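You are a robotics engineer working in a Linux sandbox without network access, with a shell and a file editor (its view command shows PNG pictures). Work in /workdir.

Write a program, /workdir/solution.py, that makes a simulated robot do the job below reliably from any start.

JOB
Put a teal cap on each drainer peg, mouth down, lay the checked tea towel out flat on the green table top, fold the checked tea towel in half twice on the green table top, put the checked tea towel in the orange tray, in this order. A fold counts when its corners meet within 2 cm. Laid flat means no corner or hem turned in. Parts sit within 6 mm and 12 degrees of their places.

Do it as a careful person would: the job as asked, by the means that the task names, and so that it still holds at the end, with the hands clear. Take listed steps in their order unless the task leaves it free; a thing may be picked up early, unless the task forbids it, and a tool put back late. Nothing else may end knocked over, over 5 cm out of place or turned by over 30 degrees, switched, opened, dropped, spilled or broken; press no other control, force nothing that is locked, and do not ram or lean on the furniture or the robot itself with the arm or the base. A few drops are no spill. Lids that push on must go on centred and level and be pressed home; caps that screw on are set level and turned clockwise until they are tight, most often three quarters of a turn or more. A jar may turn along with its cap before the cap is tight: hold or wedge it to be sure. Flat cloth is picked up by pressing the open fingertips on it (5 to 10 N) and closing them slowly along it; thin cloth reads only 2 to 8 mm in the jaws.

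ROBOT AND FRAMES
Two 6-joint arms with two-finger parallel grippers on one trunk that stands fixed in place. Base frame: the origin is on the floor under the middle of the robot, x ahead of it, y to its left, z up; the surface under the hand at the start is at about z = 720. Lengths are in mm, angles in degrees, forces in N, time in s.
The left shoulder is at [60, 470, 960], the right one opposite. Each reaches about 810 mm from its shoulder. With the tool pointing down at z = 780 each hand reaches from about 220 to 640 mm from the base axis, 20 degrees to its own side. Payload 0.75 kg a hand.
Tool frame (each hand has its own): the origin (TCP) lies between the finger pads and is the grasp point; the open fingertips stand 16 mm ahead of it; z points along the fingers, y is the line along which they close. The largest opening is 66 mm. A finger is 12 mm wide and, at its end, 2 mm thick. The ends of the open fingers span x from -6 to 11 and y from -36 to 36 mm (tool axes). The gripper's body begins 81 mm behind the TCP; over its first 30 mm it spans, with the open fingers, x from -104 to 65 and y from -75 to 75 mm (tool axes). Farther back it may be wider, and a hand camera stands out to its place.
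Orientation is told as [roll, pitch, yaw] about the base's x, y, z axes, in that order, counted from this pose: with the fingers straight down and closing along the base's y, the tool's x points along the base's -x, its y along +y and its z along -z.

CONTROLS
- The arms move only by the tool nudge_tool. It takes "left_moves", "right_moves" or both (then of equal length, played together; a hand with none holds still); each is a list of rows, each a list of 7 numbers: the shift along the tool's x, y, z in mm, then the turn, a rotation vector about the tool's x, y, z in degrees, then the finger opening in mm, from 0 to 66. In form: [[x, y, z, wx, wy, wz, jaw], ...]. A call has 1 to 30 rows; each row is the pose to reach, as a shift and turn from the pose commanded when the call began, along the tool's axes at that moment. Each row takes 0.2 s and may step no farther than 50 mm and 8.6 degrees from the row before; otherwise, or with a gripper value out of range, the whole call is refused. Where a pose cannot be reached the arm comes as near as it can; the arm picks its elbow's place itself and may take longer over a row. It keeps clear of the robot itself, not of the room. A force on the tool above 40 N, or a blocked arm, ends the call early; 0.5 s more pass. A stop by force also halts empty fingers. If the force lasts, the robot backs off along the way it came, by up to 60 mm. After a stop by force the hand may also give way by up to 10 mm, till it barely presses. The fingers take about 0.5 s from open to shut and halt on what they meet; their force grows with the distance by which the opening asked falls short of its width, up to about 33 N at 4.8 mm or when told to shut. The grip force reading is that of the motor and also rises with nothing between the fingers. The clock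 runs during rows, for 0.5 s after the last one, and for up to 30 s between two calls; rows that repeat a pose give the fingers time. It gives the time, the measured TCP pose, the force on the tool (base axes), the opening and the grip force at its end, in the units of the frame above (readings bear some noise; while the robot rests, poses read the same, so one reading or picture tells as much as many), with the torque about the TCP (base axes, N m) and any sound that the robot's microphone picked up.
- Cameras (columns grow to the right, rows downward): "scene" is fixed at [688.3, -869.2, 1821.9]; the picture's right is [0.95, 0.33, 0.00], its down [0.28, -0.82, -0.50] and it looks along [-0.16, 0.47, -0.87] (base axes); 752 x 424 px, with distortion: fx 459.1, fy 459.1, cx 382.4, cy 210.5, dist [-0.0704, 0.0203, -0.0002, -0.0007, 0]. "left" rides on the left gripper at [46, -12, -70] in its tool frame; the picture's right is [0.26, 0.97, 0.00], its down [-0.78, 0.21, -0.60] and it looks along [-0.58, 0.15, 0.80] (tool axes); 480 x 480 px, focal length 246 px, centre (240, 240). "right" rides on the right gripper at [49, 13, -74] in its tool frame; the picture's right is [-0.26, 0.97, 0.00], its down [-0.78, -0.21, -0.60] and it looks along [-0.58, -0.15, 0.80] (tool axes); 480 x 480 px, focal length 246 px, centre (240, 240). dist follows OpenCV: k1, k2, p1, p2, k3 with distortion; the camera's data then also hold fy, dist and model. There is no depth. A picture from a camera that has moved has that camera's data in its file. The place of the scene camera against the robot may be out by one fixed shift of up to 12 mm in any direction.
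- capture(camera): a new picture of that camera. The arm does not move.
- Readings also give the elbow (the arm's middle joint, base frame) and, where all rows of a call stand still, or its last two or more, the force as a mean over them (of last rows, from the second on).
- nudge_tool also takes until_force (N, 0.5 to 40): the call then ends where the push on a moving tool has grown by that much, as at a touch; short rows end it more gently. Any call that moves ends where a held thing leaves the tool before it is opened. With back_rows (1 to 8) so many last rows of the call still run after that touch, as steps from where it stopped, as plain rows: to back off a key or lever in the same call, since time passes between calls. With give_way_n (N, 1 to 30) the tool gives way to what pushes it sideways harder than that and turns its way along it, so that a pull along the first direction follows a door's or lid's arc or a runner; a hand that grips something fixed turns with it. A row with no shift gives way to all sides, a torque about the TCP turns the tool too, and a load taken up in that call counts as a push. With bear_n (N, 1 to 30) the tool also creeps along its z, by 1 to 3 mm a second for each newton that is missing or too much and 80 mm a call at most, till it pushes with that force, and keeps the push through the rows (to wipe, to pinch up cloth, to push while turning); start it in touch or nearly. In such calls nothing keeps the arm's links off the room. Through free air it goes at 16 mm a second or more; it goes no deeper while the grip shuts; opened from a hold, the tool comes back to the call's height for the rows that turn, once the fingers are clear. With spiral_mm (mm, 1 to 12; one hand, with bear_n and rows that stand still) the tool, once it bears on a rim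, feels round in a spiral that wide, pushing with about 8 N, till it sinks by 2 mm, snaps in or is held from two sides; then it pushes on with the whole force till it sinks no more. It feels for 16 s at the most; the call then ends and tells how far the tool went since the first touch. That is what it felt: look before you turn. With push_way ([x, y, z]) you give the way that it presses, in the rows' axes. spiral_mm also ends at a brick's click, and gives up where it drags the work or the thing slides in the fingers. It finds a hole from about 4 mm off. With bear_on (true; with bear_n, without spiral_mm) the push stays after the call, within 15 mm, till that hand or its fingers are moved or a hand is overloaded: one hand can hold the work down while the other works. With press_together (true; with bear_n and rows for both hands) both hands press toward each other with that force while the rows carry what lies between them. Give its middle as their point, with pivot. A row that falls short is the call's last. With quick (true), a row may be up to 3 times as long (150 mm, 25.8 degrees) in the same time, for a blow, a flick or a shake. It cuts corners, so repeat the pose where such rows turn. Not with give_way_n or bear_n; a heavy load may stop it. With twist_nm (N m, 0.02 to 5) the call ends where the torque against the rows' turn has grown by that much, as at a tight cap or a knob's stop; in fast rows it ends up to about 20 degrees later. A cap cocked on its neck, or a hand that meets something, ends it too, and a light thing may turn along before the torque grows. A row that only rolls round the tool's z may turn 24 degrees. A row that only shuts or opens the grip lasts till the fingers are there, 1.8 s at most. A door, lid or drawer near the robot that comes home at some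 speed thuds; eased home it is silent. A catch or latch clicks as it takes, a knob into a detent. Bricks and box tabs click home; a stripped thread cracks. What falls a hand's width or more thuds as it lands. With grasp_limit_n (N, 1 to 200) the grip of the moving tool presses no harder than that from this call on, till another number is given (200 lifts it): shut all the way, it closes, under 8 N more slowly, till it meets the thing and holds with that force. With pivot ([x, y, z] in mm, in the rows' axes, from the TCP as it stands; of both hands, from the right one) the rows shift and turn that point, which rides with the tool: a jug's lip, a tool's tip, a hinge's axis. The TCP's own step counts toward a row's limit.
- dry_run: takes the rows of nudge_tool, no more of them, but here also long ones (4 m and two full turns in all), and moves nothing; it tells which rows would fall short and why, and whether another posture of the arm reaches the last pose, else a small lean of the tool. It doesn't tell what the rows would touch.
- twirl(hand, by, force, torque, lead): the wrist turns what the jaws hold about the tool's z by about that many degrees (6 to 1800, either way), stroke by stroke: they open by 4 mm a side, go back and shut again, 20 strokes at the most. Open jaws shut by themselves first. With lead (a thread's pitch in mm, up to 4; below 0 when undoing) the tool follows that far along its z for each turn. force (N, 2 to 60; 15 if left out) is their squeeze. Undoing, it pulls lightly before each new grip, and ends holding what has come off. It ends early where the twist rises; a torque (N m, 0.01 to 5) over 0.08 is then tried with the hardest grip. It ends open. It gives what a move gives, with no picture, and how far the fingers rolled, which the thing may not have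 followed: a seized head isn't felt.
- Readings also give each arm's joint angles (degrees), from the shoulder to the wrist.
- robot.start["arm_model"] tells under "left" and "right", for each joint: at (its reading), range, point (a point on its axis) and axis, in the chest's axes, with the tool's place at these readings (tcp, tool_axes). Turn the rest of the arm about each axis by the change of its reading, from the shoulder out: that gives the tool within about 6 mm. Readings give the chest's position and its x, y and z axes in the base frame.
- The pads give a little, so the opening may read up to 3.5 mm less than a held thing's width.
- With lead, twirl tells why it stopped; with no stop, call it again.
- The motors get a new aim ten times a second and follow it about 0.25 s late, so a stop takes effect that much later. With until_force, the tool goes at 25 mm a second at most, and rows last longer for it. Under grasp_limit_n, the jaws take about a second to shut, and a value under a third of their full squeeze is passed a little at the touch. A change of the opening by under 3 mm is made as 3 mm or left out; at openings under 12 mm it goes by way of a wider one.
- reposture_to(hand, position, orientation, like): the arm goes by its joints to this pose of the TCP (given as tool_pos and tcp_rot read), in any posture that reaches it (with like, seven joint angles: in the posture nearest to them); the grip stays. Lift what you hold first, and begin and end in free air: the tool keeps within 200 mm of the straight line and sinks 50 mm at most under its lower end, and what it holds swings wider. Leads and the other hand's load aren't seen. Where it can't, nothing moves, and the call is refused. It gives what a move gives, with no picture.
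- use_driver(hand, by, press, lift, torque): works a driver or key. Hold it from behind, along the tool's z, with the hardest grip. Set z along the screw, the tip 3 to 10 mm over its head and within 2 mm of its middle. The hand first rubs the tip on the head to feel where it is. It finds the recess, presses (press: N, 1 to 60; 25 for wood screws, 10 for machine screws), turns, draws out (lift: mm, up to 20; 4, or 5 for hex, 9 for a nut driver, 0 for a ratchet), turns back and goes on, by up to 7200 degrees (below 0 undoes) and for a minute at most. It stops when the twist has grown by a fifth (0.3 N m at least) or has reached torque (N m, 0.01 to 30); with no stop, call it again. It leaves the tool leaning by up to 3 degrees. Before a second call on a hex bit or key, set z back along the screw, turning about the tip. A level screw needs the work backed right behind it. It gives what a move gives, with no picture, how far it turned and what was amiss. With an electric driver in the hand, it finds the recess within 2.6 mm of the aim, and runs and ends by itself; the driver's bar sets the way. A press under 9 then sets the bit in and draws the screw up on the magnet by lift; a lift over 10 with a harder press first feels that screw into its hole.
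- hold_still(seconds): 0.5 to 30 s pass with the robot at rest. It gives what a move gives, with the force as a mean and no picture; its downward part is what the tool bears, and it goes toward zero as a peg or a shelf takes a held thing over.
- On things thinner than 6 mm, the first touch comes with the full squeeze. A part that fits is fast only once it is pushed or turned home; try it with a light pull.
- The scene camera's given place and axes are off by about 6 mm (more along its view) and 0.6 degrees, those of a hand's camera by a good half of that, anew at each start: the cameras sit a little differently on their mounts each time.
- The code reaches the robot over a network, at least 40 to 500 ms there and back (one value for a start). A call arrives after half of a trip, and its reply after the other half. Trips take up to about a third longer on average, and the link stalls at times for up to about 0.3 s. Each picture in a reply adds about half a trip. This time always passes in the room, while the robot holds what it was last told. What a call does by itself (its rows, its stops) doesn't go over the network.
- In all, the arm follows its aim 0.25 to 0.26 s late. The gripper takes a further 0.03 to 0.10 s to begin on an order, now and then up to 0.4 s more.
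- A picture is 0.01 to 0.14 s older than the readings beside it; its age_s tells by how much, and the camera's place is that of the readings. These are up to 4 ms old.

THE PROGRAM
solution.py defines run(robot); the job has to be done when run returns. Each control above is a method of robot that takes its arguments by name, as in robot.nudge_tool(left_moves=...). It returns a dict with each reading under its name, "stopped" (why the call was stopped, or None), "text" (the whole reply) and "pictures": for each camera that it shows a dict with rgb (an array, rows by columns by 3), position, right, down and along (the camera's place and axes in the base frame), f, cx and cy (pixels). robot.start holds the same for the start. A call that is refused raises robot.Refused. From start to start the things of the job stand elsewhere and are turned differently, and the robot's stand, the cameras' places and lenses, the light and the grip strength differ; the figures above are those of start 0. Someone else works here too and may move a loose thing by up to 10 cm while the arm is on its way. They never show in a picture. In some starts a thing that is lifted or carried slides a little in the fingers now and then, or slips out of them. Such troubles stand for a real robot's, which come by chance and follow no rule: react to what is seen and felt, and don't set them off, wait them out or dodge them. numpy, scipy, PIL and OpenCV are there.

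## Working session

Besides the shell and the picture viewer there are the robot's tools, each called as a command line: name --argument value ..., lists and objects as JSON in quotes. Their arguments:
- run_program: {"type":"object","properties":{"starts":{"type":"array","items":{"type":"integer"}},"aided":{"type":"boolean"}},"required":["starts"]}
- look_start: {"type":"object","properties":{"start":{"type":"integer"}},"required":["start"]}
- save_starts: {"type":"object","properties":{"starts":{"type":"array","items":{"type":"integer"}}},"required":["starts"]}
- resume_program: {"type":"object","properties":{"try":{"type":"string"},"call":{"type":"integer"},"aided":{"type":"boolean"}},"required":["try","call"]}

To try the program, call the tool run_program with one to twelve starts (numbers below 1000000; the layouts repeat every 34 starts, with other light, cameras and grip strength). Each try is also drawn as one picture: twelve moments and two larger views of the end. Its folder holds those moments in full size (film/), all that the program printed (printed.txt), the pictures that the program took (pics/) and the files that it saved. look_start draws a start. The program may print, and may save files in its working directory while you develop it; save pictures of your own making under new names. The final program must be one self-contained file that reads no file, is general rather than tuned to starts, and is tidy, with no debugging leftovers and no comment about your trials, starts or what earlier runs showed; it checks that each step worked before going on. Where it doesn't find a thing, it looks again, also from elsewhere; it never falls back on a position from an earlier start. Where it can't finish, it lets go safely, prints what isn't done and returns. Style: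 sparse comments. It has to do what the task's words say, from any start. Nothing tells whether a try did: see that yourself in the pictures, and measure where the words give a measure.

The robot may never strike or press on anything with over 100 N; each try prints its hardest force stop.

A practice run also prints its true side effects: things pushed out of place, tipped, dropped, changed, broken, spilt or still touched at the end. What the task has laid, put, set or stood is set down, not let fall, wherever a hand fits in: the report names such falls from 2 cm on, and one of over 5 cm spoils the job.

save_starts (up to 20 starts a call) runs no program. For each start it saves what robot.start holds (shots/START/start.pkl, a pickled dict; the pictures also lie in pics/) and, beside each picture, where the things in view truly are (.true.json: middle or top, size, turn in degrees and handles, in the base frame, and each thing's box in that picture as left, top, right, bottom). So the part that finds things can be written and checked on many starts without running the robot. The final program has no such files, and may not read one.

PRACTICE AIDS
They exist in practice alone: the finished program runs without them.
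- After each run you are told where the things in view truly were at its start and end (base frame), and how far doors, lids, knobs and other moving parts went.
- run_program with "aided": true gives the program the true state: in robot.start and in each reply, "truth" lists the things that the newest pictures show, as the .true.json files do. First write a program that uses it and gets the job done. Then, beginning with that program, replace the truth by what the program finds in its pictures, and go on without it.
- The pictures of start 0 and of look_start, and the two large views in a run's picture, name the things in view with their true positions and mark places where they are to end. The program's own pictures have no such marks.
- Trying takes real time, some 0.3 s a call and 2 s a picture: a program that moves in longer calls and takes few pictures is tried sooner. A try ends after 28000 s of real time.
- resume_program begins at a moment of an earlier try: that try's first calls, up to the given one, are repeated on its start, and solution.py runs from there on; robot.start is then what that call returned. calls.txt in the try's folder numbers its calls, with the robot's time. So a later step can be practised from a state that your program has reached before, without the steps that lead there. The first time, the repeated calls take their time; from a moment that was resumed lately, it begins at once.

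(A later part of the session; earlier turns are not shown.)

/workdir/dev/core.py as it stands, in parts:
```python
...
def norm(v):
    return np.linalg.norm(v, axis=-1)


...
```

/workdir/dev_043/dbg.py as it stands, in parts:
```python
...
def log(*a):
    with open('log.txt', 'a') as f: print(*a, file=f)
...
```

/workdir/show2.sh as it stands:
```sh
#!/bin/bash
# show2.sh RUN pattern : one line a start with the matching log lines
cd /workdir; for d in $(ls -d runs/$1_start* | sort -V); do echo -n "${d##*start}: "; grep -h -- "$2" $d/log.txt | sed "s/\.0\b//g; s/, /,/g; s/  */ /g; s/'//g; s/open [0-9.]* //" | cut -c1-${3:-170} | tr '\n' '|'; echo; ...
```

run_program --starts '[200,201,202,203,204,205,206,207,208,209,210,211]' --aided true

```text
start 200: the program ran to its end; ended at 300 s after 199 calls; force stops 0; side effects: none; picture: runs/046_start200/film.png
truly, at the start (base frame, mm): teal bottle cap middle [335.0, -518.0, 734.0], turned -90.0 degrees; teal bottle cap middle [325.0, -459.0, 734.0], turned -40.0 degrees; teal bottle cap middle [335.0, -400.0, 734.0], turned 10.0 degrees; teal bottle cap middle [325.0, -341.0, 734.0], turned 60.0 degrees; teal bottle cap middle [335.0, -282.0, 734.0], turned 110.0 degrees; checked tea towel middle [460.0, 200.0, 720.0], its own corners [[220.0, 91.0, 676.0], [645.0, -2.0, 722.0], [720.0, 306.0, 721.0], [267.0, 398.0, 721.0]], 100% lying open; green table top top [548.0, -200.0, 720.0], turned -90.0 degrees; orange tray top [613.0, -400.0, 724.0], turned 0.0 degrees; cap drainer middle [420.0, -400.0, 746.0], turned 0.0 degrees; draining board middle [378.0, -400.0, 724.0], turned 0.0 degrees
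truly, at the end (base frame, mm): teal bottle cap middle [335.0, -518.0, 734.0], turned -90.0 degrees; teal bottle cap middle [325.0, -459.0, 734.0], turned -40.0 degrees; teal bottle cap middle [335.0, -400.0, 734.0], turned 10.0 degrees; teal bottle cap middle [325.0, -341.0, 734.0], turned 60.0 degrees; teal bottle cap middle [335.0, -282.0, 734.0], turned 110.0 degrees; checked tea towel middle [616.0, -419.0, 729.0], its own corners [[547.0, -302.0, 725.0], [543.0, -309.0, 727.0], [536.0, -311.0, 730.0], [546.0, -317.0, 725.0]], 27% lying open; green table top top [548.0, -200.0, 720.0], turned -90.0 degrees; orange tray top [613.0, -400.0, 724.0], turned 0.0 degrees; cap drainer middle [420.0, -400.0, 746.0], turned 0.0 degrees; orange tray middle [613.0, -400.0, 735.0], turned 0.0 degrees; draining board middle [378.0, -400.0, 724.0], turned 0.0 degrees; folded yellow t-shirt middle [471.0, -688.0, 751.0], turned -89.0 degrees; folded yellow t-shirt middle [469.0, -685.0, 730.0], turned -91.0 degrees
The job is done.

start 201: the program ran to its end; ended at 348 s after 197 calls; force stops 0; side effects: none; picture: runs/046_start201/film.png
truly, at the start (base frame, mm): teal bottle cap middle [285.0, -468.0, 734.0], turned -90.0 degrees; teal bottle cap middle [275.0, -409.0, 734.0], turned -40.0 degrees; teal bottle cap middle [285.0, -350.0, 734.0], turned 10.0 degrees; teal bottle cap middle [275.0, -291.0, 734.0], turned 60.0 degrees; teal bottle cap middle [285.0, -232.0, 734.0], turned 110.0 degrees; checked tea towel middle [446.0, 260.0, 721.0], its own corners [[182.0, 140.0, 720.0], [639.0, 66.0, 722.0], [701.0, 376.0, 721.0], [245.0, 450.0, 721.0]], 100% lying open; green table top top [498.0, -150.0, 720.0], turned -90.0 degrees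; orange tray top [563.0, -350.0, 724.0], turned 0.0 degrees; cap drainer middle [370.0, -350.0, 746.0], turned 0.0 degrees; draining board middle [328.0, -350.0, 724.0], turned 0.0 degrees; orange tray middle [563.0, -350.0, 735.0], turned 0.0 degrees; folded yellow t-shirt middle [421.0, -638.0, 751.0], turned -89.0 degrees; folded yellow t-shirt middle [419.0, -635.0, 730.0], turned -91.0 degrees
truly, at the end (base frame, mm): teal bottle cap middle [285.0, -468.0, 734.0], turned -90.0 degrees; teal bottle cap middle [275.0, -409.0, 734.0], turned -40.0 degrees; teal bottle cap middle [285.0, -350.0, 734.0], turned 10.0 degrees; teal bottle cap middle [275.0, -291.0, 734.0], turned 60.0 degrees; teal bottle cap middle [285.0, -232.0, 734.0], turned 110.0 degrees; checked tea towel middle [561.0, -365.0, 729.0], its own corners [[476.0, -258.0, 725.0], [478.0, -264.0, 727.0], [475.0, -257.0, 727.0], [476.0, -274.0, 725.0]], 27% lying open; green table top top [498.0, -150.0, 720.0], turned -90.0 degrees; orange tray top [563.0, -350.0, 724.0], turned 0.0 degrees; cap drainer middle [370.0, -350.0, 746.0], turned 0.0 degrees; orange tray middle [563.0, -350.0, 735.0], turned 0.0 degrees; draining board middle [328.0, -350.0, 724.0], turned 0.0 degrees; folded yellow t-shirt middle [421.0, -638.0, 751.0], turned -89.0 degrees; folded yellow t-shirt middle [419.0, -635.0, 730.0], turned -91.0 degrees
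The job is done.

start 202: the program ran to its end; ended at 325 s after 194 calls; force stops 0; side effects: none; picture: runs/046_start202/film.png
truly, at the start (base frame, mm): teal bottle cap middle [335.0, -518.0, 734.0], turned -90.0 degrees; teal bottle cap middle [325.0, -459.0, 734.0], turned -40.0 degrees; teal bottle cap middle [335.0, -400.0, 734.0], turned 10.0 degrees; teal bottle cap middle [325.0, -341.0, 734.0], turned 60.0 degrees; teal bottle cap middle [335.0, -282.0, 734.0], turned 110.0 degrees; checked tea towel middle [463.0, 194.0, 721.0], its own corners [[230.0, 24.0, 715.0], [691.0, 43.0, 722.0], [690.0, 359.0, 721.0], [229.0, 340.0, 715.0]], 100% lying open; green table top top [548.0, -200.0, 720.0], turned -90.0 degrees; orange tray top [613.0, -400.0, 724.0], turned 0.0 degrees; draining board middle [378.0, -400.0, 724.0], turned 0.0 degrees; cap drainer middle [420.0, -400.0, 746.0], turned 0.0 degrees; orange tray middle [613.0, -400.0, 735.0], turned 0.0 degrees; folded yellow t-shirt middle [471.0, -688.0, 751.0], turned -89.0 degrees; folded yellow t-shirt middle [469.0, -685.0, 730.0], turned -91.0 degrees
truly, at the end (base frame, mm): teal bottle cap middle [335.0, -518.0, 734.0], turned -90.0 degrees; teal bottle cap middle [325.0, -459.0, 734.0], turned -40.0 degrees; teal bottle cap middle [335.0, -400.0, 734.0], turned 10.0 degrees; teal bottle cap middle [325.0, -341.0, 734.0], turned 60.0 degrees; teal bottle cap middle [335.0, -282.0, 734.0], turned 110.0 degrees; checked tea towel middle [623.0, -424.0, 729.0], its own corners [[550.0, -308.0, 725.0], [548.0, -317.0, 728.0], [541.0, -314.0, 729.0], [549.0, -324.0, 725.0]], 26% lying open; green table top top [548.0, -200.0, 720.0], turned -90.0 degrees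; orange tray top [613.0, -400.0, 724.0], turned 0.0 degrees; cap drainer middle [420.0, -400.0, 746.0], turned 0.0 degrees; orange tray middle [613.0, -400.0, 735.0], turned 0.0 degrees; draining board middle [378.0, -400.0, 724.0], turned 0.0 degrees; folded yellow t-shirt middle [471.0, -688.0, 751.0], turned -89.0 degrees; folded yellow t-shirt middle [469.0, -685.0, 730.0], turned -91.0 degrees
The job is done.

start 203: the program ran to its end; ended at 291 s after 195 calls; force stops 0; side effects: none; picture: runs/046_start203/film.png
truly, at the start (base frame, mm): teal bottle cap middle [335.0, -518.0, 734.0], turned -90.0 degrees; teal bottle cap middle [325.0, -459.0, 734.0], turned -40.0 degrees; teal bottle cap middle [335.0, -400.0, 734.0], turned 10.0 degrees; teal bottle cap middle [325.0, -341.0, 734.0], turned 60.0 degrees; teal bottle cap middle [335.0, -282.0, 734.0], turned 110.0 degrees; checked tea towel middle [462.0, 138.0, 720.0], its own corners [[219.0, 21.0, 683.0], [654.0, -58.0, 722.0], [718.0, 252.0, 721.0], [262.0, 330.0, 721.0]], 100% lying open; green table top top [548.0, -200.0, 720.0], turned -90.0 degrees; orange tray top [613.0, -400.0, 724.0], turned 0.0 degrees; cap drainer middle [420.0, -400.0, 746.0], turned 0.0 degrees; draining board middle [378.0, -400.0, 724.0], turned 0.0 degrees; orange tray middle [613.0, -400.0, 735.0], turned 0.0 degrees; folded yellow t-shirt middle [471.0, -688.0, 751.0], turned -89.0 degrees; folded yellow t-shirt middle [469.0, -685.0, 730.0], turned -91.0 degrees
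truly, at the end (base frame, mm): teal bottle cap middle [335.0, -518.0, 734.0], turned -90.0 degrees; teal bottle cap middle [325.0, -459.0, 734.0], turned -40.0 degrees; teal bottle cap middle [335.0, -400.0, 734.0], turned 10.0 degrees; teal bottle cap middle [325.0, -341.0, 734.0], turned 60.0 degrees; teal bottle cap middle [335.0, -282.0, 734.0], turned 110.0 degrees; checked tea towel middle [608.0, -407.0, 728.0], its own corners [[523.0, -297.0, 726.0], [531.0, -304.0, 728.0], [526.0, -302.0, 730.0], [524.0, -308.0, 725.0]], 26% lying open; green table top top [548.0, -200.0, 720.0], turned -90.0 degrees; orange tray top [613.0, -400.0, 724.0], turned 0.0 degrees; cap drainer middle [420.0, -400.0, 746.0], turned 0.0 degrees; orange tray middle [613.0, -400.0, 735.0], turned 0.0 degrees; draining board middle [378.0, -400.0, 724.0], turned 0.0 degrees; folded yellow t-shirt middle [471.0, -688.0, 751.0], turned -89.0 degrees; folded yellow t-shirt middle [469.0, -685.0, 730.0], turned -91.0 degrees
The job is done.

start 204: the program ran to its end; ended at 367 s after 208 calls; force stops 0; side effects: none; picture: runs/046_start204/film.png
truly, at the start (base frame, mm): teal bottle cap middle [335.0, -518.0, 734.0], turned -90.0 degrees; teal bottle cap middle [325.0, -459.0, 734.0], turned -40.0 degrees; teal bottle cap middle [335.0, -400.0, 734.0], turned 10.0 degrees; teal bottle cap middle [325.0, -341.0, 734.0], turned 60.0 degrees; teal bottle cap middle [335.0, -282.0, 734.0], turned 110.0 degrees; checked tea towel middle [448.0, 188.0, 720.0], its own corners [[234.0, -5.0, 716.0], [691.0, 62.0, 722.0], [657.0, 376.0, 721.0], [230.0, 308.0, 678.0]], 100% lying open; green table top top [548.0, -200.0, 720.0], turned -90.0 degrees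; orange tray top [613.0, -400.0, 724.0], turned 0.0 degrees; cap drainer middle [420.0, -400.0, 746.0], turned 0.0 degrees; draining board middle [378.0, -400.0, 724.0], turned 0.0 degrees; orange tray middle [613.0, -400.0, 735.0], turned 0.0 degrees
truly, at the end (base frame, mm): teal bottle cap middle [335.0, -518.0, 734.0], turned -90.0 degrees; teal bottle cap middle [325.0, -459.0, 734.0], turned -40.0 degrees; teal bottle cap middle [335.0, -400.0, 734.0], turned 10.0 degrees; teal bottle cap middle [325.0, -341.0, 734.0], turned 60.0 degrees; teal bottle cap middle [335.0, -282.0, 734.0], turned 110.0 degrees; checked tea towel middle [617.0, -421.0, 728.0], its own corners [[546.0, -301.0, 725.0], [548.0, -310.0, 728.0], [540.0, -311.0, 729.0], [544.0, -316.0, 725.0]], 27% lying open; green table top top [548.0, -200.0, 720.0], turned -90.0 degrees; orange tray top [613.0, -400.0, 724.0], turned 0.0 degrees; cap drainer middle [420.0, -400.0, 746.0], turned 0.0 degrees; orange tray middle [613.0, -400.0, 735.0], turned 0.0 degrees; draining board middle [378.0, -400.0, 724.0], turned 0.0 degrees; folded yellow t-shirt middle [471.0, -688.0, 751.0], turned -89.0 degrees; folded yellow t-shirt middle [469.0, -685.0, 730.0], turned -91.0 degrees
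The job is done.

start 205: the program ran to its end; ended at 344 s after 216 calls; force stops 0; side effects: none; picture: runs/046_start205/film.png
truly, at the start (base frame, mm): teal bottle cap middle [285.0, -468.0, 734.0], turned -90.0 degrees; teal bottle cap middle [275.0, -409.0, 734.0], turned -40.0 degrees; teal bottle cap middle [285.0, -350.0, 734.0], turned 10.0 degrees; teal bottle cap middle [275.0, -291.0, 734.0], turned 60.0 degrees; teal bottle cap middle [285.0, -232.0, 734.0], turned 110.0 degrees; checked tea towel middle [418.0, 239.0, 720.0], its own corners [[165.0, 168.0, 673.0], [573.0, 13.0, 722.0], [690.0, 307.0, 721.0], [254.0, 462.0, 721.0]], 100% lying open; green table top top [498.0, -150.0, 720.0], turned -90.0 degrees; orange tray top [563.0, -350.0, 724.0], turned 0.0 degrees; cap drainer middle [370.0, -350.0, 746.0], turned 0.0 degrees; draining board middle [328.0, -350.0, 724.0], turned 0.0 degrees; orange tray middle [563.0, -350.0, 735.0], turned 0.0 degrees; folded yellow t-shirt middle [421.0, -638.0, 751.0], turned -89.0 degrees; folded yellow t-shirt middle [419.0, -635.0, 730.0], turned -91.0 degrees
truly, at the end (base frame, mm): teal bottle cap middle [285.0, -468.0, 734.0], turned -90.0 degrees; teal bottle cap middle [275.0, -409.0, 734.0], turned -40.0 degrees; teal bottle cap middle [285.0, -350.0, 734.0], turned 10.0 degrees; teal bottle cap middle [275.0, -291.0, 734.0], turned 60.0 degrees; teal bottle cap middle [285.0, -232.0, 734.0], turned 110.0 degrees; checked tea towel middle [569.0, -355.0, 728.0], its own corners [[499.0, -235.0, 726.0], [501.0, -244.0, 728.0], [496.0, -242.0, 730.0], [500.0, -245.0, 725.0]], 27% lying open; green table top top [498.0, -150.0, 720.0], turned -90.0 degrees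; orange tray top [563.0, -350.0, 724.0], turned 0.0 degrees; cap drainer middle [370.0, -350.0, 746.0], turned 0.0 degrees; orange tray middle [563.0, -350.0, 735.0], turned 0.0 degrees; draining board middle [328.0, -350.0, 724.0], turned 0.0 degrees; folded yellow t-shirt middle [421.0, -638.0, 751.0], turned -89.0 degrees; folded yellow t-shirt middle [419.0, -635.0, 730.0], turned -91.0 degrees
The job is done.

start 206: the program ran to its end; ended at 362 s after 218 calls; force stops 0; side effects: none; picture: runs/046_start206/film.png
truly, at the start (base frame, mm): teal bottle cap middle [285.0, -468.0, 734.0], turned -90.0 degrees; teal bottle cap middle [275.0, -409.0, 734.0], turned -40.0 degrees; teal bottle cap middle [285.0, -350.0, 734.0], turned 10.0 degrees; teal bottle cap middle [275.0, -291.0, 734.0], turned 60.0 degrees; teal bottle cap middle [285.0, -232.0, 734.0], turned 110.0 degrees; checked tea towel middle [403.0, 267.0, 720.0], its own corners [[173.0, 186.0, 658.0], [566.0, 47.0, 722.0], [672.0, 346.0, 721.0], [231.0, 474.0, 698.0]], 100% lying open; green table top top [498.0, -150.0, 720.0], turned -90.0 degrees; orange tray top [563.0, -350.0, 724.0], turned 0.0 degrees; cap drainer middle [370.0, -350.0, 746.0], turned 0.0 degrees; draining board middle [328.0, -350.0, 724.0], turned 0.0 degrees; orange tray middle [563.0, -350.0, 735.0], turned 0.0 degrees; folded yellow t-shirt middle [421.0, -638.0, 751.0], turned -89.0 degrees; folded yellow t-shirt middle [419.0, -635.0, 730.0], turned -91.0 degrees
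truly, at the end (base frame, mm): teal bottle cap middle [285.0, -468.0, 734.0], turned -90.0 degrees; teal bottle cap middle [275.0, -409.0, 734.0], turned -40.0 degrees; teal bottle cap middle [285.0, -350.0, 734.0], turned 10.0 degrees; teal bottle cap middle [275.0, -291.0, 734.0], turned 60.0 degrees; teal bottle cap middle [285.0, -232.0, 734.0], turned 110.0 degrees; checked tea towel middle [566.0, -358.0, 728.0], its own corners [[489.0, -243.0, 725.0], [491.0, -250.0, 727.0], [485.0, -248.0, 729.0], [488.0, -260.0, 725.0]], 26% lying open; green table top top [498.0, -150.0, 720.0], turned -90.0 degrees; orange tray top [563.0, -350.0, 724.0], turned 0.0 degrees; cap drainer middle [370.0, -350.0, 746.0], turned 0.0 degrees; orange tray middle [563.0, -350.0, 735.0], turned 0.0 degrees; draining board middle [328.0, -350.0, 724.0], turned 0.0 degrees; folded yellow t-shirt middle [421.0, -638.0, 751.0], turned -89.0 degrees; folded yellow t-shirt middle [419.0, -635.0, 730.0], turned -91.0 degrees
The job is done.

start 207: the program ran to its end; ended at 303 s after 200 calls; force stops 0; side effects: none; picture: runs/046_start207/film.png
truly, at the start (base frame, mm): teal bottle cap middle [285.0, -468.0, 734.0], turned -90.0 degrees; teal bottle cap middle [275.0, -409.0, 734.0], turned -40.0 degrees; teal bottle cap middle [285.0, -350.0, 734.0], turned 10.0 degrees; teal bottle cap middle [275.0, -291.0, 734.0], turned 60.0 degrees; teal bottle cap middle [285.0, -232.0, 734.0], turned 110.0 degrees; checked tea towel middle [449.0, 200.0, 721.0], its own corners [[204.0, 46.0, 721.0], [667.0, 34.0, 722.0], [687.0, 350.0, 721.0], [224.0, 362.0, 721.0]], 100% lying open; green table top top [498.0, -150.0, 720.0], turned -90.0 degrees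; orange tray top [563.0, -350.0, 724.0], turned 0.0 degrees; cap drainer middle [370.0, -350.0, 746.0], turned 0.0 degrees; draining board middle [328.0, -350.0, 724.0], turned 0.0 degrees; orange tray middle [563.0, -350.0, 735.0], turned 0.0 degrees; folded yellow t-shirt middle [421.0, -638.0, 751.0], turned -89.0 degrees; folded yellow t-shirt middle [419.0, -635.0, 730.0], turned -91.0 degrees
truly, at the end (base frame, mm): teal bottle cap middle [285.0, -468.0, 734.0], turned -90.0 degrees; teal bottle cap middle [275.0, -409.0, 734.0], turned -40.0 degrees; teal bottle cap middle [285.0, -350.0, 734.0], turned 10.0 degrees; teal bottle cap middle [275.0, -291.0, 734.0], turned 60.0 degrees; teal bottle cap middle [285.0, -232.0, 734.0], turned 110.0 degrees; checked tea towel middle [559.0, -368.0, 729.0], its own corners [[480.0, -255.0, 726.0], [480.0, -263.0, 728.0], [472.0, -264.0, 730.0], [479.0, -269.0, 725.0]], 26% lying open; green table top top [498.0, -150.0, 720.0], turned -90.0 degrees; orange tray top [563.0, -350.0, 724.0], turned 0.0 degrees; cap drainer middle [370.0, -350.0, 746.0], turned 0.0 degrees; orange tray middle [563.0, -350.0, 735.0], turned 0.0 degrees; draining board middle [328.0, -350.0, 724.0], turned 0.0 degrees; folded yellow t-shirt middle [421.0, -638.0, 751.0], turned -89.0 degrees; folded yellow t-shirt middle [419.0, -635.0, 730.0], turned -91.0 degrees
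The job is done.

start 208: the program ran to its end; ended at 372 s after 224 calls; force stops 0; side effects: none; picture: runs/046_start208/film.png
truly, at the start (base frame, mm): teal bottle cap middle [285.0, -468.0, 734.0], turned -90.0 degrees; teal bottle cap middle [275.0, -409.0, 734.0], turned -40.0 degrees; teal bottle cap middle [285.0, -350.0, 734.0], turned 10.0 degrees; teal bottle cap middle [275.0, -291.0, 734.0], turned 60.0 degrees; teal bottle cap middle [285.0, -232.0, 734.0], turned 110.0 degrees; checked tea towel middle [380.0, 229.0, 718.0], its own corners [[182.0, 112.0, 643.0], [569.0, 32.0, 722.0], [635.0, 342.0, 721.0], [182.0, 421.0, 712.0]], 97% lying open; green table top top [498.0, -150.0, 720.0], turned -90.0 degrees; orange tray top [563.0, -350.0, 724.0], turned 0.0 degrees; cap drainer middle [370.0, -350.0, 746.0], turned 0.0 degrees; draining board middle [328.0, -350.0, 724.0], turned 0.0 degrees; orange tray middle [563.0, -350.0, 735.0], turned 0.0 degrees; folded yellow t-shirt middle [421.0, -638.0, 751.0], turned -89.0 degrees; folded yellow t-shirt middle [419.0, -635.0, 730.0], turned -91.0 degrees
truly, at the end (base frame, mm): teal bottle cap middle [285.0, -468.0, 734.0], turned -90.0 degrees; teal bottle cap middle [275.0, -409.0, 734.0], turned -40.0 degrees; teal bottle cap middle [285.0, -350.0, 734.0], turned 10.0 degrees; teal bottle cap middle [275.0, -291.0, 734.0], turned 60.0 degrees; teal bottle cap middle [285.0, -232.0, 734.0], turned 110.0 degrees; checked tea towel middle [562.0, -358.0, 728.0], its own corners [[493.0, -235.0, 725.0], [497.0, -246.0, 728.0], [492.0, -245.0, 729.0], [491.0, -249.0, 725.0]], 26% lying open; green table top top [498.0, -150.0, 720.0], turned -90.0 degrees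; orange tray top [563.0, -350.0, 724.0], turned 0.0 degrees; cap drainer middle [370.0, -350.0, 746.0], turned 0.0 degrees; orange tray middle [563.0, -350.0, 735.0], turned 0.0 degrees; draining board middle [328.0, -350.0, 724.0], turned 0.0 degrees; folded yellow t-shirt middle [421.0, -638.0, 751.0], turned -89.0 degrees; folded yellow t-shirt middle [419.0, -635.0, 730.0], turned -91.0 degrees; door lever middle [139.0, 772.0, 1021.0], turned to -0.0 degrees (shut 0.0, open 40.0)
truly, parts that move: door lever turns from 0 (shut) to 40 (open) degrees: -0 at the start, -0 to -0 on the way, -0 at the end
The job is done.

start 209: the program ran to its end; ended at 303 s after 193 calls; force stops 0; side effects: none; picture: runs/046_start209/film.png
truly, at the start (base frame, mm): teal bottle cap middle [335.0, -518.0, 734.0], turned -90.0 degrees; teal bottle cap middle [325.0, -459.0, 734.0], turned -40.0 degrees; teal bottle cap middle [335.0, -400.0, 734.0], turned 10.0 degrees; teal bottle cap middle [325.0, -341.0, 734.0], turned 60.0 degrees; teal bottle cap middle [335.0, -282.0, 734.0], turned 110.0 degrees; checked tea towel middle [502.0, 169.0, 721.0], its own corners [[249.0, 29.0, 721.0], [710.0, -9.0, 722.0], [748.0, 305.0, 721.0], [286.0, 343.0, 721.0]], 100% lying open; green table top top [548.0, -200.0, 720.0], turned -90.0 degrees; orange tray top [613.0, -400.0, 724.0], turned 0.0 degrees; draining board middle [378.0, -400.0, 724.0], turned 0.0 degrees; cap drainer middle [420.0, -400.0, 746.0], turned 0.0 degrees
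truly, at the end (base frame, mm): teal bottle cap middle [335.0, -518.0, 734.0], turned -90.0 degrees; teal bottle cap middle [325.0, -459.0, 734.0], turned -40.0 degrees; teal bottle cap middle [335.0, -400.0, 734.0], turned 10.0 degrees; teal bottle cap middle [325.0, -341.0, 734.0], turned 60.0 degrees; teal bottle cap middle [335.0, -282.0, 734.0], turned 110.0 degrees; checked tea towel middle [615.0, -425.0, 729.0], its own corners [[536.0, -324.0, 725.0], [536.0, -324.0, 727.0], [530.0, -310.0, 725.0], [537.0, -336.0, 725.0]], 27% lying open; green table top top [548.0, -200.0, 720.0], turned -90.0 degrees; orange tray top [613.0, -400.0, 724.0], turned 0.0 degrees; cap drainer middle [420.0, -400.0, 746.0], turned 0.0 degrees; orange tray middle [613.0, -400.0, 735.0], turned 0.0 degrees; draining board middle [378.0, -400.0, 724.0], turned 0.0 degrees; folded yellow t-shirt middle [471.0, -688.0, 751.0], turned -89.0 degrees; folded yellow t-shirt middle [469.0, -685.0, 730.0], turned -91.0 degrees
The job is done.

start 210: the program ran to its end; ended at 417 s after 214 calls; force stops 0; side effects: none; picture: runs/046_start210/film.png
truly, at the start (base frame, mm): teal bottle cap middle [335.0, -518.0, 734.0], turned -90.0 degrees; teal bottle cap middle [325.0, -459.0, 734.0], turned -40.0 degrees; teal bottle cap middle [335.0, -400.0, 734.0], turned 10.0 degrees; teal bottle cap middle [325.0, -341.0, 734.0], turned 60.0 degrees; teal bottle cap middle [335.0, -282.0, 734.0], turned 110.0 degrees; checked tea towel middle [449.0, 215.0, 719.0], its own corners [[224.0, 144.0, 651.0], [604.0, -11.0, 722.0], [721.0, 284.0, 721.0], [285.0, 425.0, 694.0]], 100% lying open; green table top top [548.0, -200.0, 720.0], turned -90.0 degrees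; orange tray top [613.0, -400.0, 724.0], turned 0.0 degrees; draining board middle [378.0, -400.0, 724.0], turned 0.0 degrees; cap drainer middle [420.0, -400.0, 746.0], turned 0.0 degrees; folded yellow t-shirt middle [471.0, -688.0, 751.0], turned -89.0 degrees; folded yellow t-shirt middle [469.0, -685.0, 730.0], turned -91.0 degrees; orange tray middle [613.0, -400.0, 735.0], turned 0.0 degrees
truly, at the end (base frame, mm): teal bottle cap middle [335.0, -518.0, 734.0], turned -90.0 degrees; teal bottle cap middle [325.0, -459.0, 734.0], turned -40.0 degrees; teal bottle cap middle [335.0, -400.0, 734.0], turned 10.0 degrees; teal bottle cap middle [325.0, -341.0, 734.0], turned 60.0 degrees; teal bottle cap middle [335.0, -282.0, 734.0], turned 110.0 degrees; checked tea towel middle [621.0, -391.0, 728.0], its own corners [[558.0, -264.0, 725.0], [558.0, -275.0, 728.0], [551.0, -284.0, 730.0], [555.0, -279.0, 725.0]], 27% lying open; green table top top [548.0, -200.0, 720.0], turned -90.0 degrees; orange tray top [613.0, -400.0, 724.0], turned 0.0 degrees; cap drainer middle [420.0, -400.0, 746.0], turned 0.0 degrees; orange tray middle [613.0, -400.0, 735.0], turned 0.0 degrees; draining board middle [378.0, -400.0, 724.0], turned 0.0 degrees; folded yellow t-shirt middle [471.0, -688.0, 751.0], turned -89.0 degrees; folded yellow t-shirt middle [469.0, -685.0, 730.0], turned -91.0 degrees
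The job is done.

start 211: the program ran to its end; ended at 322 s after 219 calls; force stops 0; side effects: none; picture: runs/046_start211/film.png
truly, at the start (base frame, mm): teal bottle cap middle [285.0, -468.0, 734.0], turned -90.0 degrees; teal bottle cap middle [275.0, -409.0, 734.0], turned -40.0 degrees; teal bottle cap middle [285.0, -350.0, 734.0], turned 10.0 degrees; teal bottle cap middle [275.0, -291.0, 734.0], turned 60.0 degrees; teal bottle cap middle [285.0, -232.0, 734.0], turned 110.0 degrees; checked tea towel middle [381.0, 223.0, 718.0], its own corners [[182.0, 94.0, 650.0], [579.0, 35.0, 722.0], [631.0, 348.0, 721.0], [179.0, 406.0, 704.0]], 98% lying open; green table top top [498.0, -150.0, 720.0], turned -90.0 degrees; orange tray top [563.0, -350.0, 724.0], turned 0.0 degrees; cap drainer middle [370.0, -350.0, 746.0], turned 0.0 degrees; draining board middle [328.0, -350.0, 724.0], turned 0.0 degrees; orange tray middle [563.0, -350.0, 735.0], turned 0.0 degrees; folded yellow t-shirt middle [421.0, -638.0, 751.0], turned -89.0 degrees; folded yellow t-shirt middle [419.0, -635.0, 730.0], turned -91.0 degrees
truly, at the end (base frame, mm): teal bottle cap middle [285.0, -468.0, 734.0], turned -90.0 degrees; teal bottle cap middle [275.0, -409.0, 734.0], turned -40.0 degrees; teal bottle cap middle [285.0, -350.0, 734.0], turned 10.0 degrees; teal bottle cap middle [275.0, -291.0, 734.0], turned 60.0 degrees; teal bottle cap middle [285.0, -232.0, 734.0], turned 110.0 degrees; checked tea towel middle [567.0, -354.0, 729.0], its own corners [[490.0, -237.0, 726.0], [495.0, -249.0, 728.0], [490.0, -244.0, 730.0], [489.0, -249.0, 725.0]], 27% lying open; green table top top [498.0, -150.0, 720.0], turned -90.0 degrees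; orange tray top [563.0, -350.0, 724.0], turned 0.0 degrees; cap drainer middle [370.0, -350.0, 746.0], turned 0.0 degrees; orange tray middle [563.0, -350.0, 735.0], turned 0.0 degrees; draining board middle [328.0, -350.0, 724.0], turned 0.0 degrees; folded yellow t-shirt middle [421.0, -638.0, 751.0], turned -89.0 degrees; folded yellow t-shirt middle [419.0, -635.0, 730.0], turned -91.0 degrees
The job is done.
```

```bash
cd /workdir; ./show2.sh 046 "lifted\|low was\| down \|laid\|taken\|  rim\|  end\|TROUBLE\|MOVED" 62
cat > dev/gaps.py <<'E'
import sys,glob,re,ast,numpy as np
for run in sys.argv[1:]:
  out=[]
  for d in sorted(glob.glob('/workdir/runs/%s_start*'%run), key=lambda s:int(s.split('start')[-1])):
    row=[]
    for tag in ('  laid','  taken','  end'):
        L=[l for l in open(d+'/log.txt') if l.startswith(tag)]
        if not L: row.append('--'); continue
        P=np.array(ast.literal_eval(re.search(r'\[\[.*?\]\]',L[-1]).group(0))+[[0,0,2.5]],float)
        if tag=='  end': P[3,2]=6
        row.append('%2.0f'%max(np.linalg.norm(a-b) for a in P for b in P))
    out.append(d.split('start')[-1]+':'+'/'.join(row))
  print(run,' '.join(out))
E
python3 dev/gaps.py 045 046
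```

```text
200:  lifted [[5,-3,52],[17,-6,65]] flap 28.2 [26,10,-21] 127| low was [-4,-4] found [-2,-1] u -20| down [[1,-14,27],[-16,-11,32],[-13,-2,1]] tip [-32,-34] swing| laid [[2,-3,5],[-17,-1,5],[-13,-3,1]]| taken [[-3,3,5],[-14,3,5],[-13,-2,1]] 8.3 [-137,583]| rim [[-4,7,4],[-11,4,4],[-13,0,1]] 6.1 [-69,235]| end [[-9,11,10],[-7,4,7],[-15,1,5]] 65.9 [-71,89] 1.043647647|
201:  lifted [[7,-1,53],[19,-5,66]] flap 28 [29,10,-19] 130| low was [0,1] found [1,-1] u -19| down [[1,-16,29],[-18,-15,34],[-13,2,1]] tip [-28,-34] swing | laid [[4,-8,2],[-13,-1,4],[-13,2,1]]| taken [[5,-5,1],[-11,-2,4],[-13,1,1]] 8.8 [-84,550]| rim [[5,-3,1],[-10,-2,4],[-14,0,1]] 8.8 [-81,237]| end [[1,1,7],[-6,-2,7],[-16,0,5]] 65.5 [-88,88] 1.05195204636|
202:  lifted [[6,-3,54],[19,-8,64]] flap 28.8 [26,9,-22] 126| low was [-5,0] found [-4,0] u -19| down [[0,-14,25],[-19,-13,30],[-13,1,1]] tip [-34,-33] swing | laid [[2,-3,4],[-9,-4,4],[-14,0,1]]| taken [[0,0,4],[-9,-4,4],[-13,-1,1]] 3.6 [-131,592]| rim [[0,1,4],[-8,-3,4],[-14,0,1]] 3.6 [-64,232]| end [[-6,9,9],[-9,2,8],[-16,1,5]] 66 [-68,85] 1.0278385324110|
203:  lifted [[0,-6,53],[12,-10,63]] flap 32.9 [28,5,-17] 126| low was [-5,-5] found [-6,2] u -21| down [[2,-19,26],[-18,-17,30],[-12,0,1]] tip [-39,-30] swing | laid [[-2,-8,3],[-15,-8,5],[-12,0,1]]| taken [[0,-7,4],[-15,-6,4],[-12,-1,1]] 3.4 [-130,588]| rim [[-2,-6,4],[-14,-7,4],[-12,-2,1]] 3.2 [-80,246]| end [[-5,-3,10],[-7,-8,8],[-11,-1,5]] 65.5 [-87,97] 1.0302990|
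204:  lifted [[5,-5,61],[17,-9,65]] flap 29.2 [33,3,-22] 138| low was [2,-5] found [0,-1] u -21| down [[-1,-13,30],[-18,-14,31],[-14,-1,1]] tip [-31,-33] swin| laid [[2,-3,4],[-11,-4,4],[-12,-2,1]]| taken [[-3,-1,4],[-12,-3,4],[-13,-1,1]] 3.5 [-134,600]| rim [[-7,2,6],[-11,-2,4],[-13,0,1]] 3.5 [-64,244]| end [[-10,6,9],[-9,-2,8],[-15,2,5]] 65.9 [-69,92] 1.047707575|
205:  lifted [[6,-2,57],[19,-9,63]] flap 28.4 [28,4,-20] 143| low was [0,-5] found [-2,6] u -21| down [[1,-14,27],[-17,-16,31],[-12,-2,1]] tip [-32,-28] swing| laid [[4,-7,3],[-10,-6,4],[-12,-2,1]]| taken [[4,-5,4],[-10,-4,4],[-12,-2,1]] 4.1 [-92,549]| rim [[-3,-2,4],[-10,-5,4],[-12,-2,1]] 4 [-66,256]| end [[-7,3,10],[-9,-2,8],[-10,-1,5]] 65.9 [-65,110] 1.0402643|
206:  lifted [[6,-4,58],[20,-9,64]] flap 26.9 [29,5,-21] 150| low was [-1,-5] found [-2,-1] u -22| down [[1,-21,34],[-20,-17,32],[-14,-2,1]] tip [-29,-34] swing| laid [[3,-7,3],[-10,-6,4],[-14,-2,1]]| taken [[2,-5,3],[-9,-6,4],[-14,-2,1]] 2.9 [-77,554]| rim [[0,-2,4],[-8,-6,4],[-14,-1,1]] 2.9 [-80,244]| end [[-5,4,9],[-7,-2,7],[-17,1,5]] 65.8 [-75,101] 0.975428547|
207:  lifted [[6,-1,58],[18,-5,65]] flap 24.9 [22,5,-25] 128| low was [-8,-2] found [-7,3] u -21| down [[2,-13,35],[-17,-13,37],[-12,2,1]] tip [-32,-31] swing | laid [[4,-4,2],[-10,-1,4],[-12,1,1]]| taken [[1,1,4],[-10,1,4],[-12,1,1]] 8.4 [-84,535]| rim [[-3,5,4],[-9,0,3],[-12,1,1]] 8.4 [-87,226]| end [[-9,8,10],[-8,0,8],[-14,1,5]] 66 [-85,87] 1.050106624381|
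208:  lifted [[-1,-5,54],[12,-10,63]] flap 32.4 [34,8,-19] 154| low was [0,-2] found [3,-2] u -22| down [[2,-19,30],[-19,-16,31],[-13,0,1]] tip [-30,-34] swing | laid [[1,-8,3],[-17,-5,5],[-13,-1,1]]| taken [[0,-5,3],[-17,-3,5],[-13,1,1]] 3.2 [-83,557]| rim [[-6,-4,4],[-17,-2,4],[-13,1,1]] 3 [-68,254]| end [[-10,1,9],[-11,-4,8],[-14,2,5]] 66 [-69,107] 1.073481969|
209:  lifted [[4,0,53],[17,-2,64]] flap 30.7 [27,8,-19] 125| low was [-4,2] found [-5,0] u -20| down [[3,-22,30],[-17,-15,32],[-12,-2,1]] tip [-36,-33] swing| laid [[8,-12,2],[-13,-4,4],[-12,-2,1]]| taken [[6,-11,2],[-13,-4,4],[-13,-2,1]] 3.2 [-133,587]| rim [[8,-10,2],[-11,-5,4],[-12,-3,1]] 3.2 [-73,226]| end [[14,6,5],[0,0,7],[-12,-1,5]] 65.6 [-80,77] 1.03429750936|
210:  lifted [[15,-4,60],[27,-7,67]] flap 22.6 [21,5,-25] 122| low was [-5,-3] found [-3,1] u -17| down [[-1,-17,36],[-23,-12,35],[-13,-2,1]] tip [-29,-32] swin| laid [[2,-7,2],[-15,-1,4],[-14,-3,1]]| taken [[-3,-2,6],[-11,-1,4],[-13,-2,1]] 1.7 [-137,597]| rim [[-17,0,7],[-12,-1,4],[-14,-1,1]] 1.7 [-68,268]| end [[-20,7,10],[-11,0,8],[-15,3,5]] 65.8 [-59,126] 1.0394646|
211:  lifted [[2,-3,54],[15,-10,64]] flap 29.7 [26,9,-20] 150| low was [-5,-2] found [-6,-1] u -21| down [[3,-19,31],[-18,-17,33],[-12,1,1]] tip [-36,-33] swing | laid [[3,-8,3],[-14,-5,4],[-12,0,1]]| taken [[4,-6,4],[-13,-4,4],[-12,0,1]] 2.6 [-75,535]| rim [[-3,-2,5],[-14,-4,4],[-12,1,1]] 2.3 [-73,251]| end [[-7,0,10],[-12,-5,8],[-12,1,5]] 65.7 [-72,103] 1.0809251|
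045 200:17/14/15 201:17/12/13 202:16/14/18 203:19/17/12 204:18/17/12 205:20/19/17 206:18/16/13 207:19/18/16 208:18/18/22 209:15/12/14 210:20/21/23 211:14/12/14
046 200:19/15/15 201:20/19/17 202:17/13/16 203:17/16/11 204:14/13/15 205:17/17/10 206:18/16/17 207:17/13/14 208:18/17/14 209:23/21/27 210:18/13/22 211:17/17/13
```

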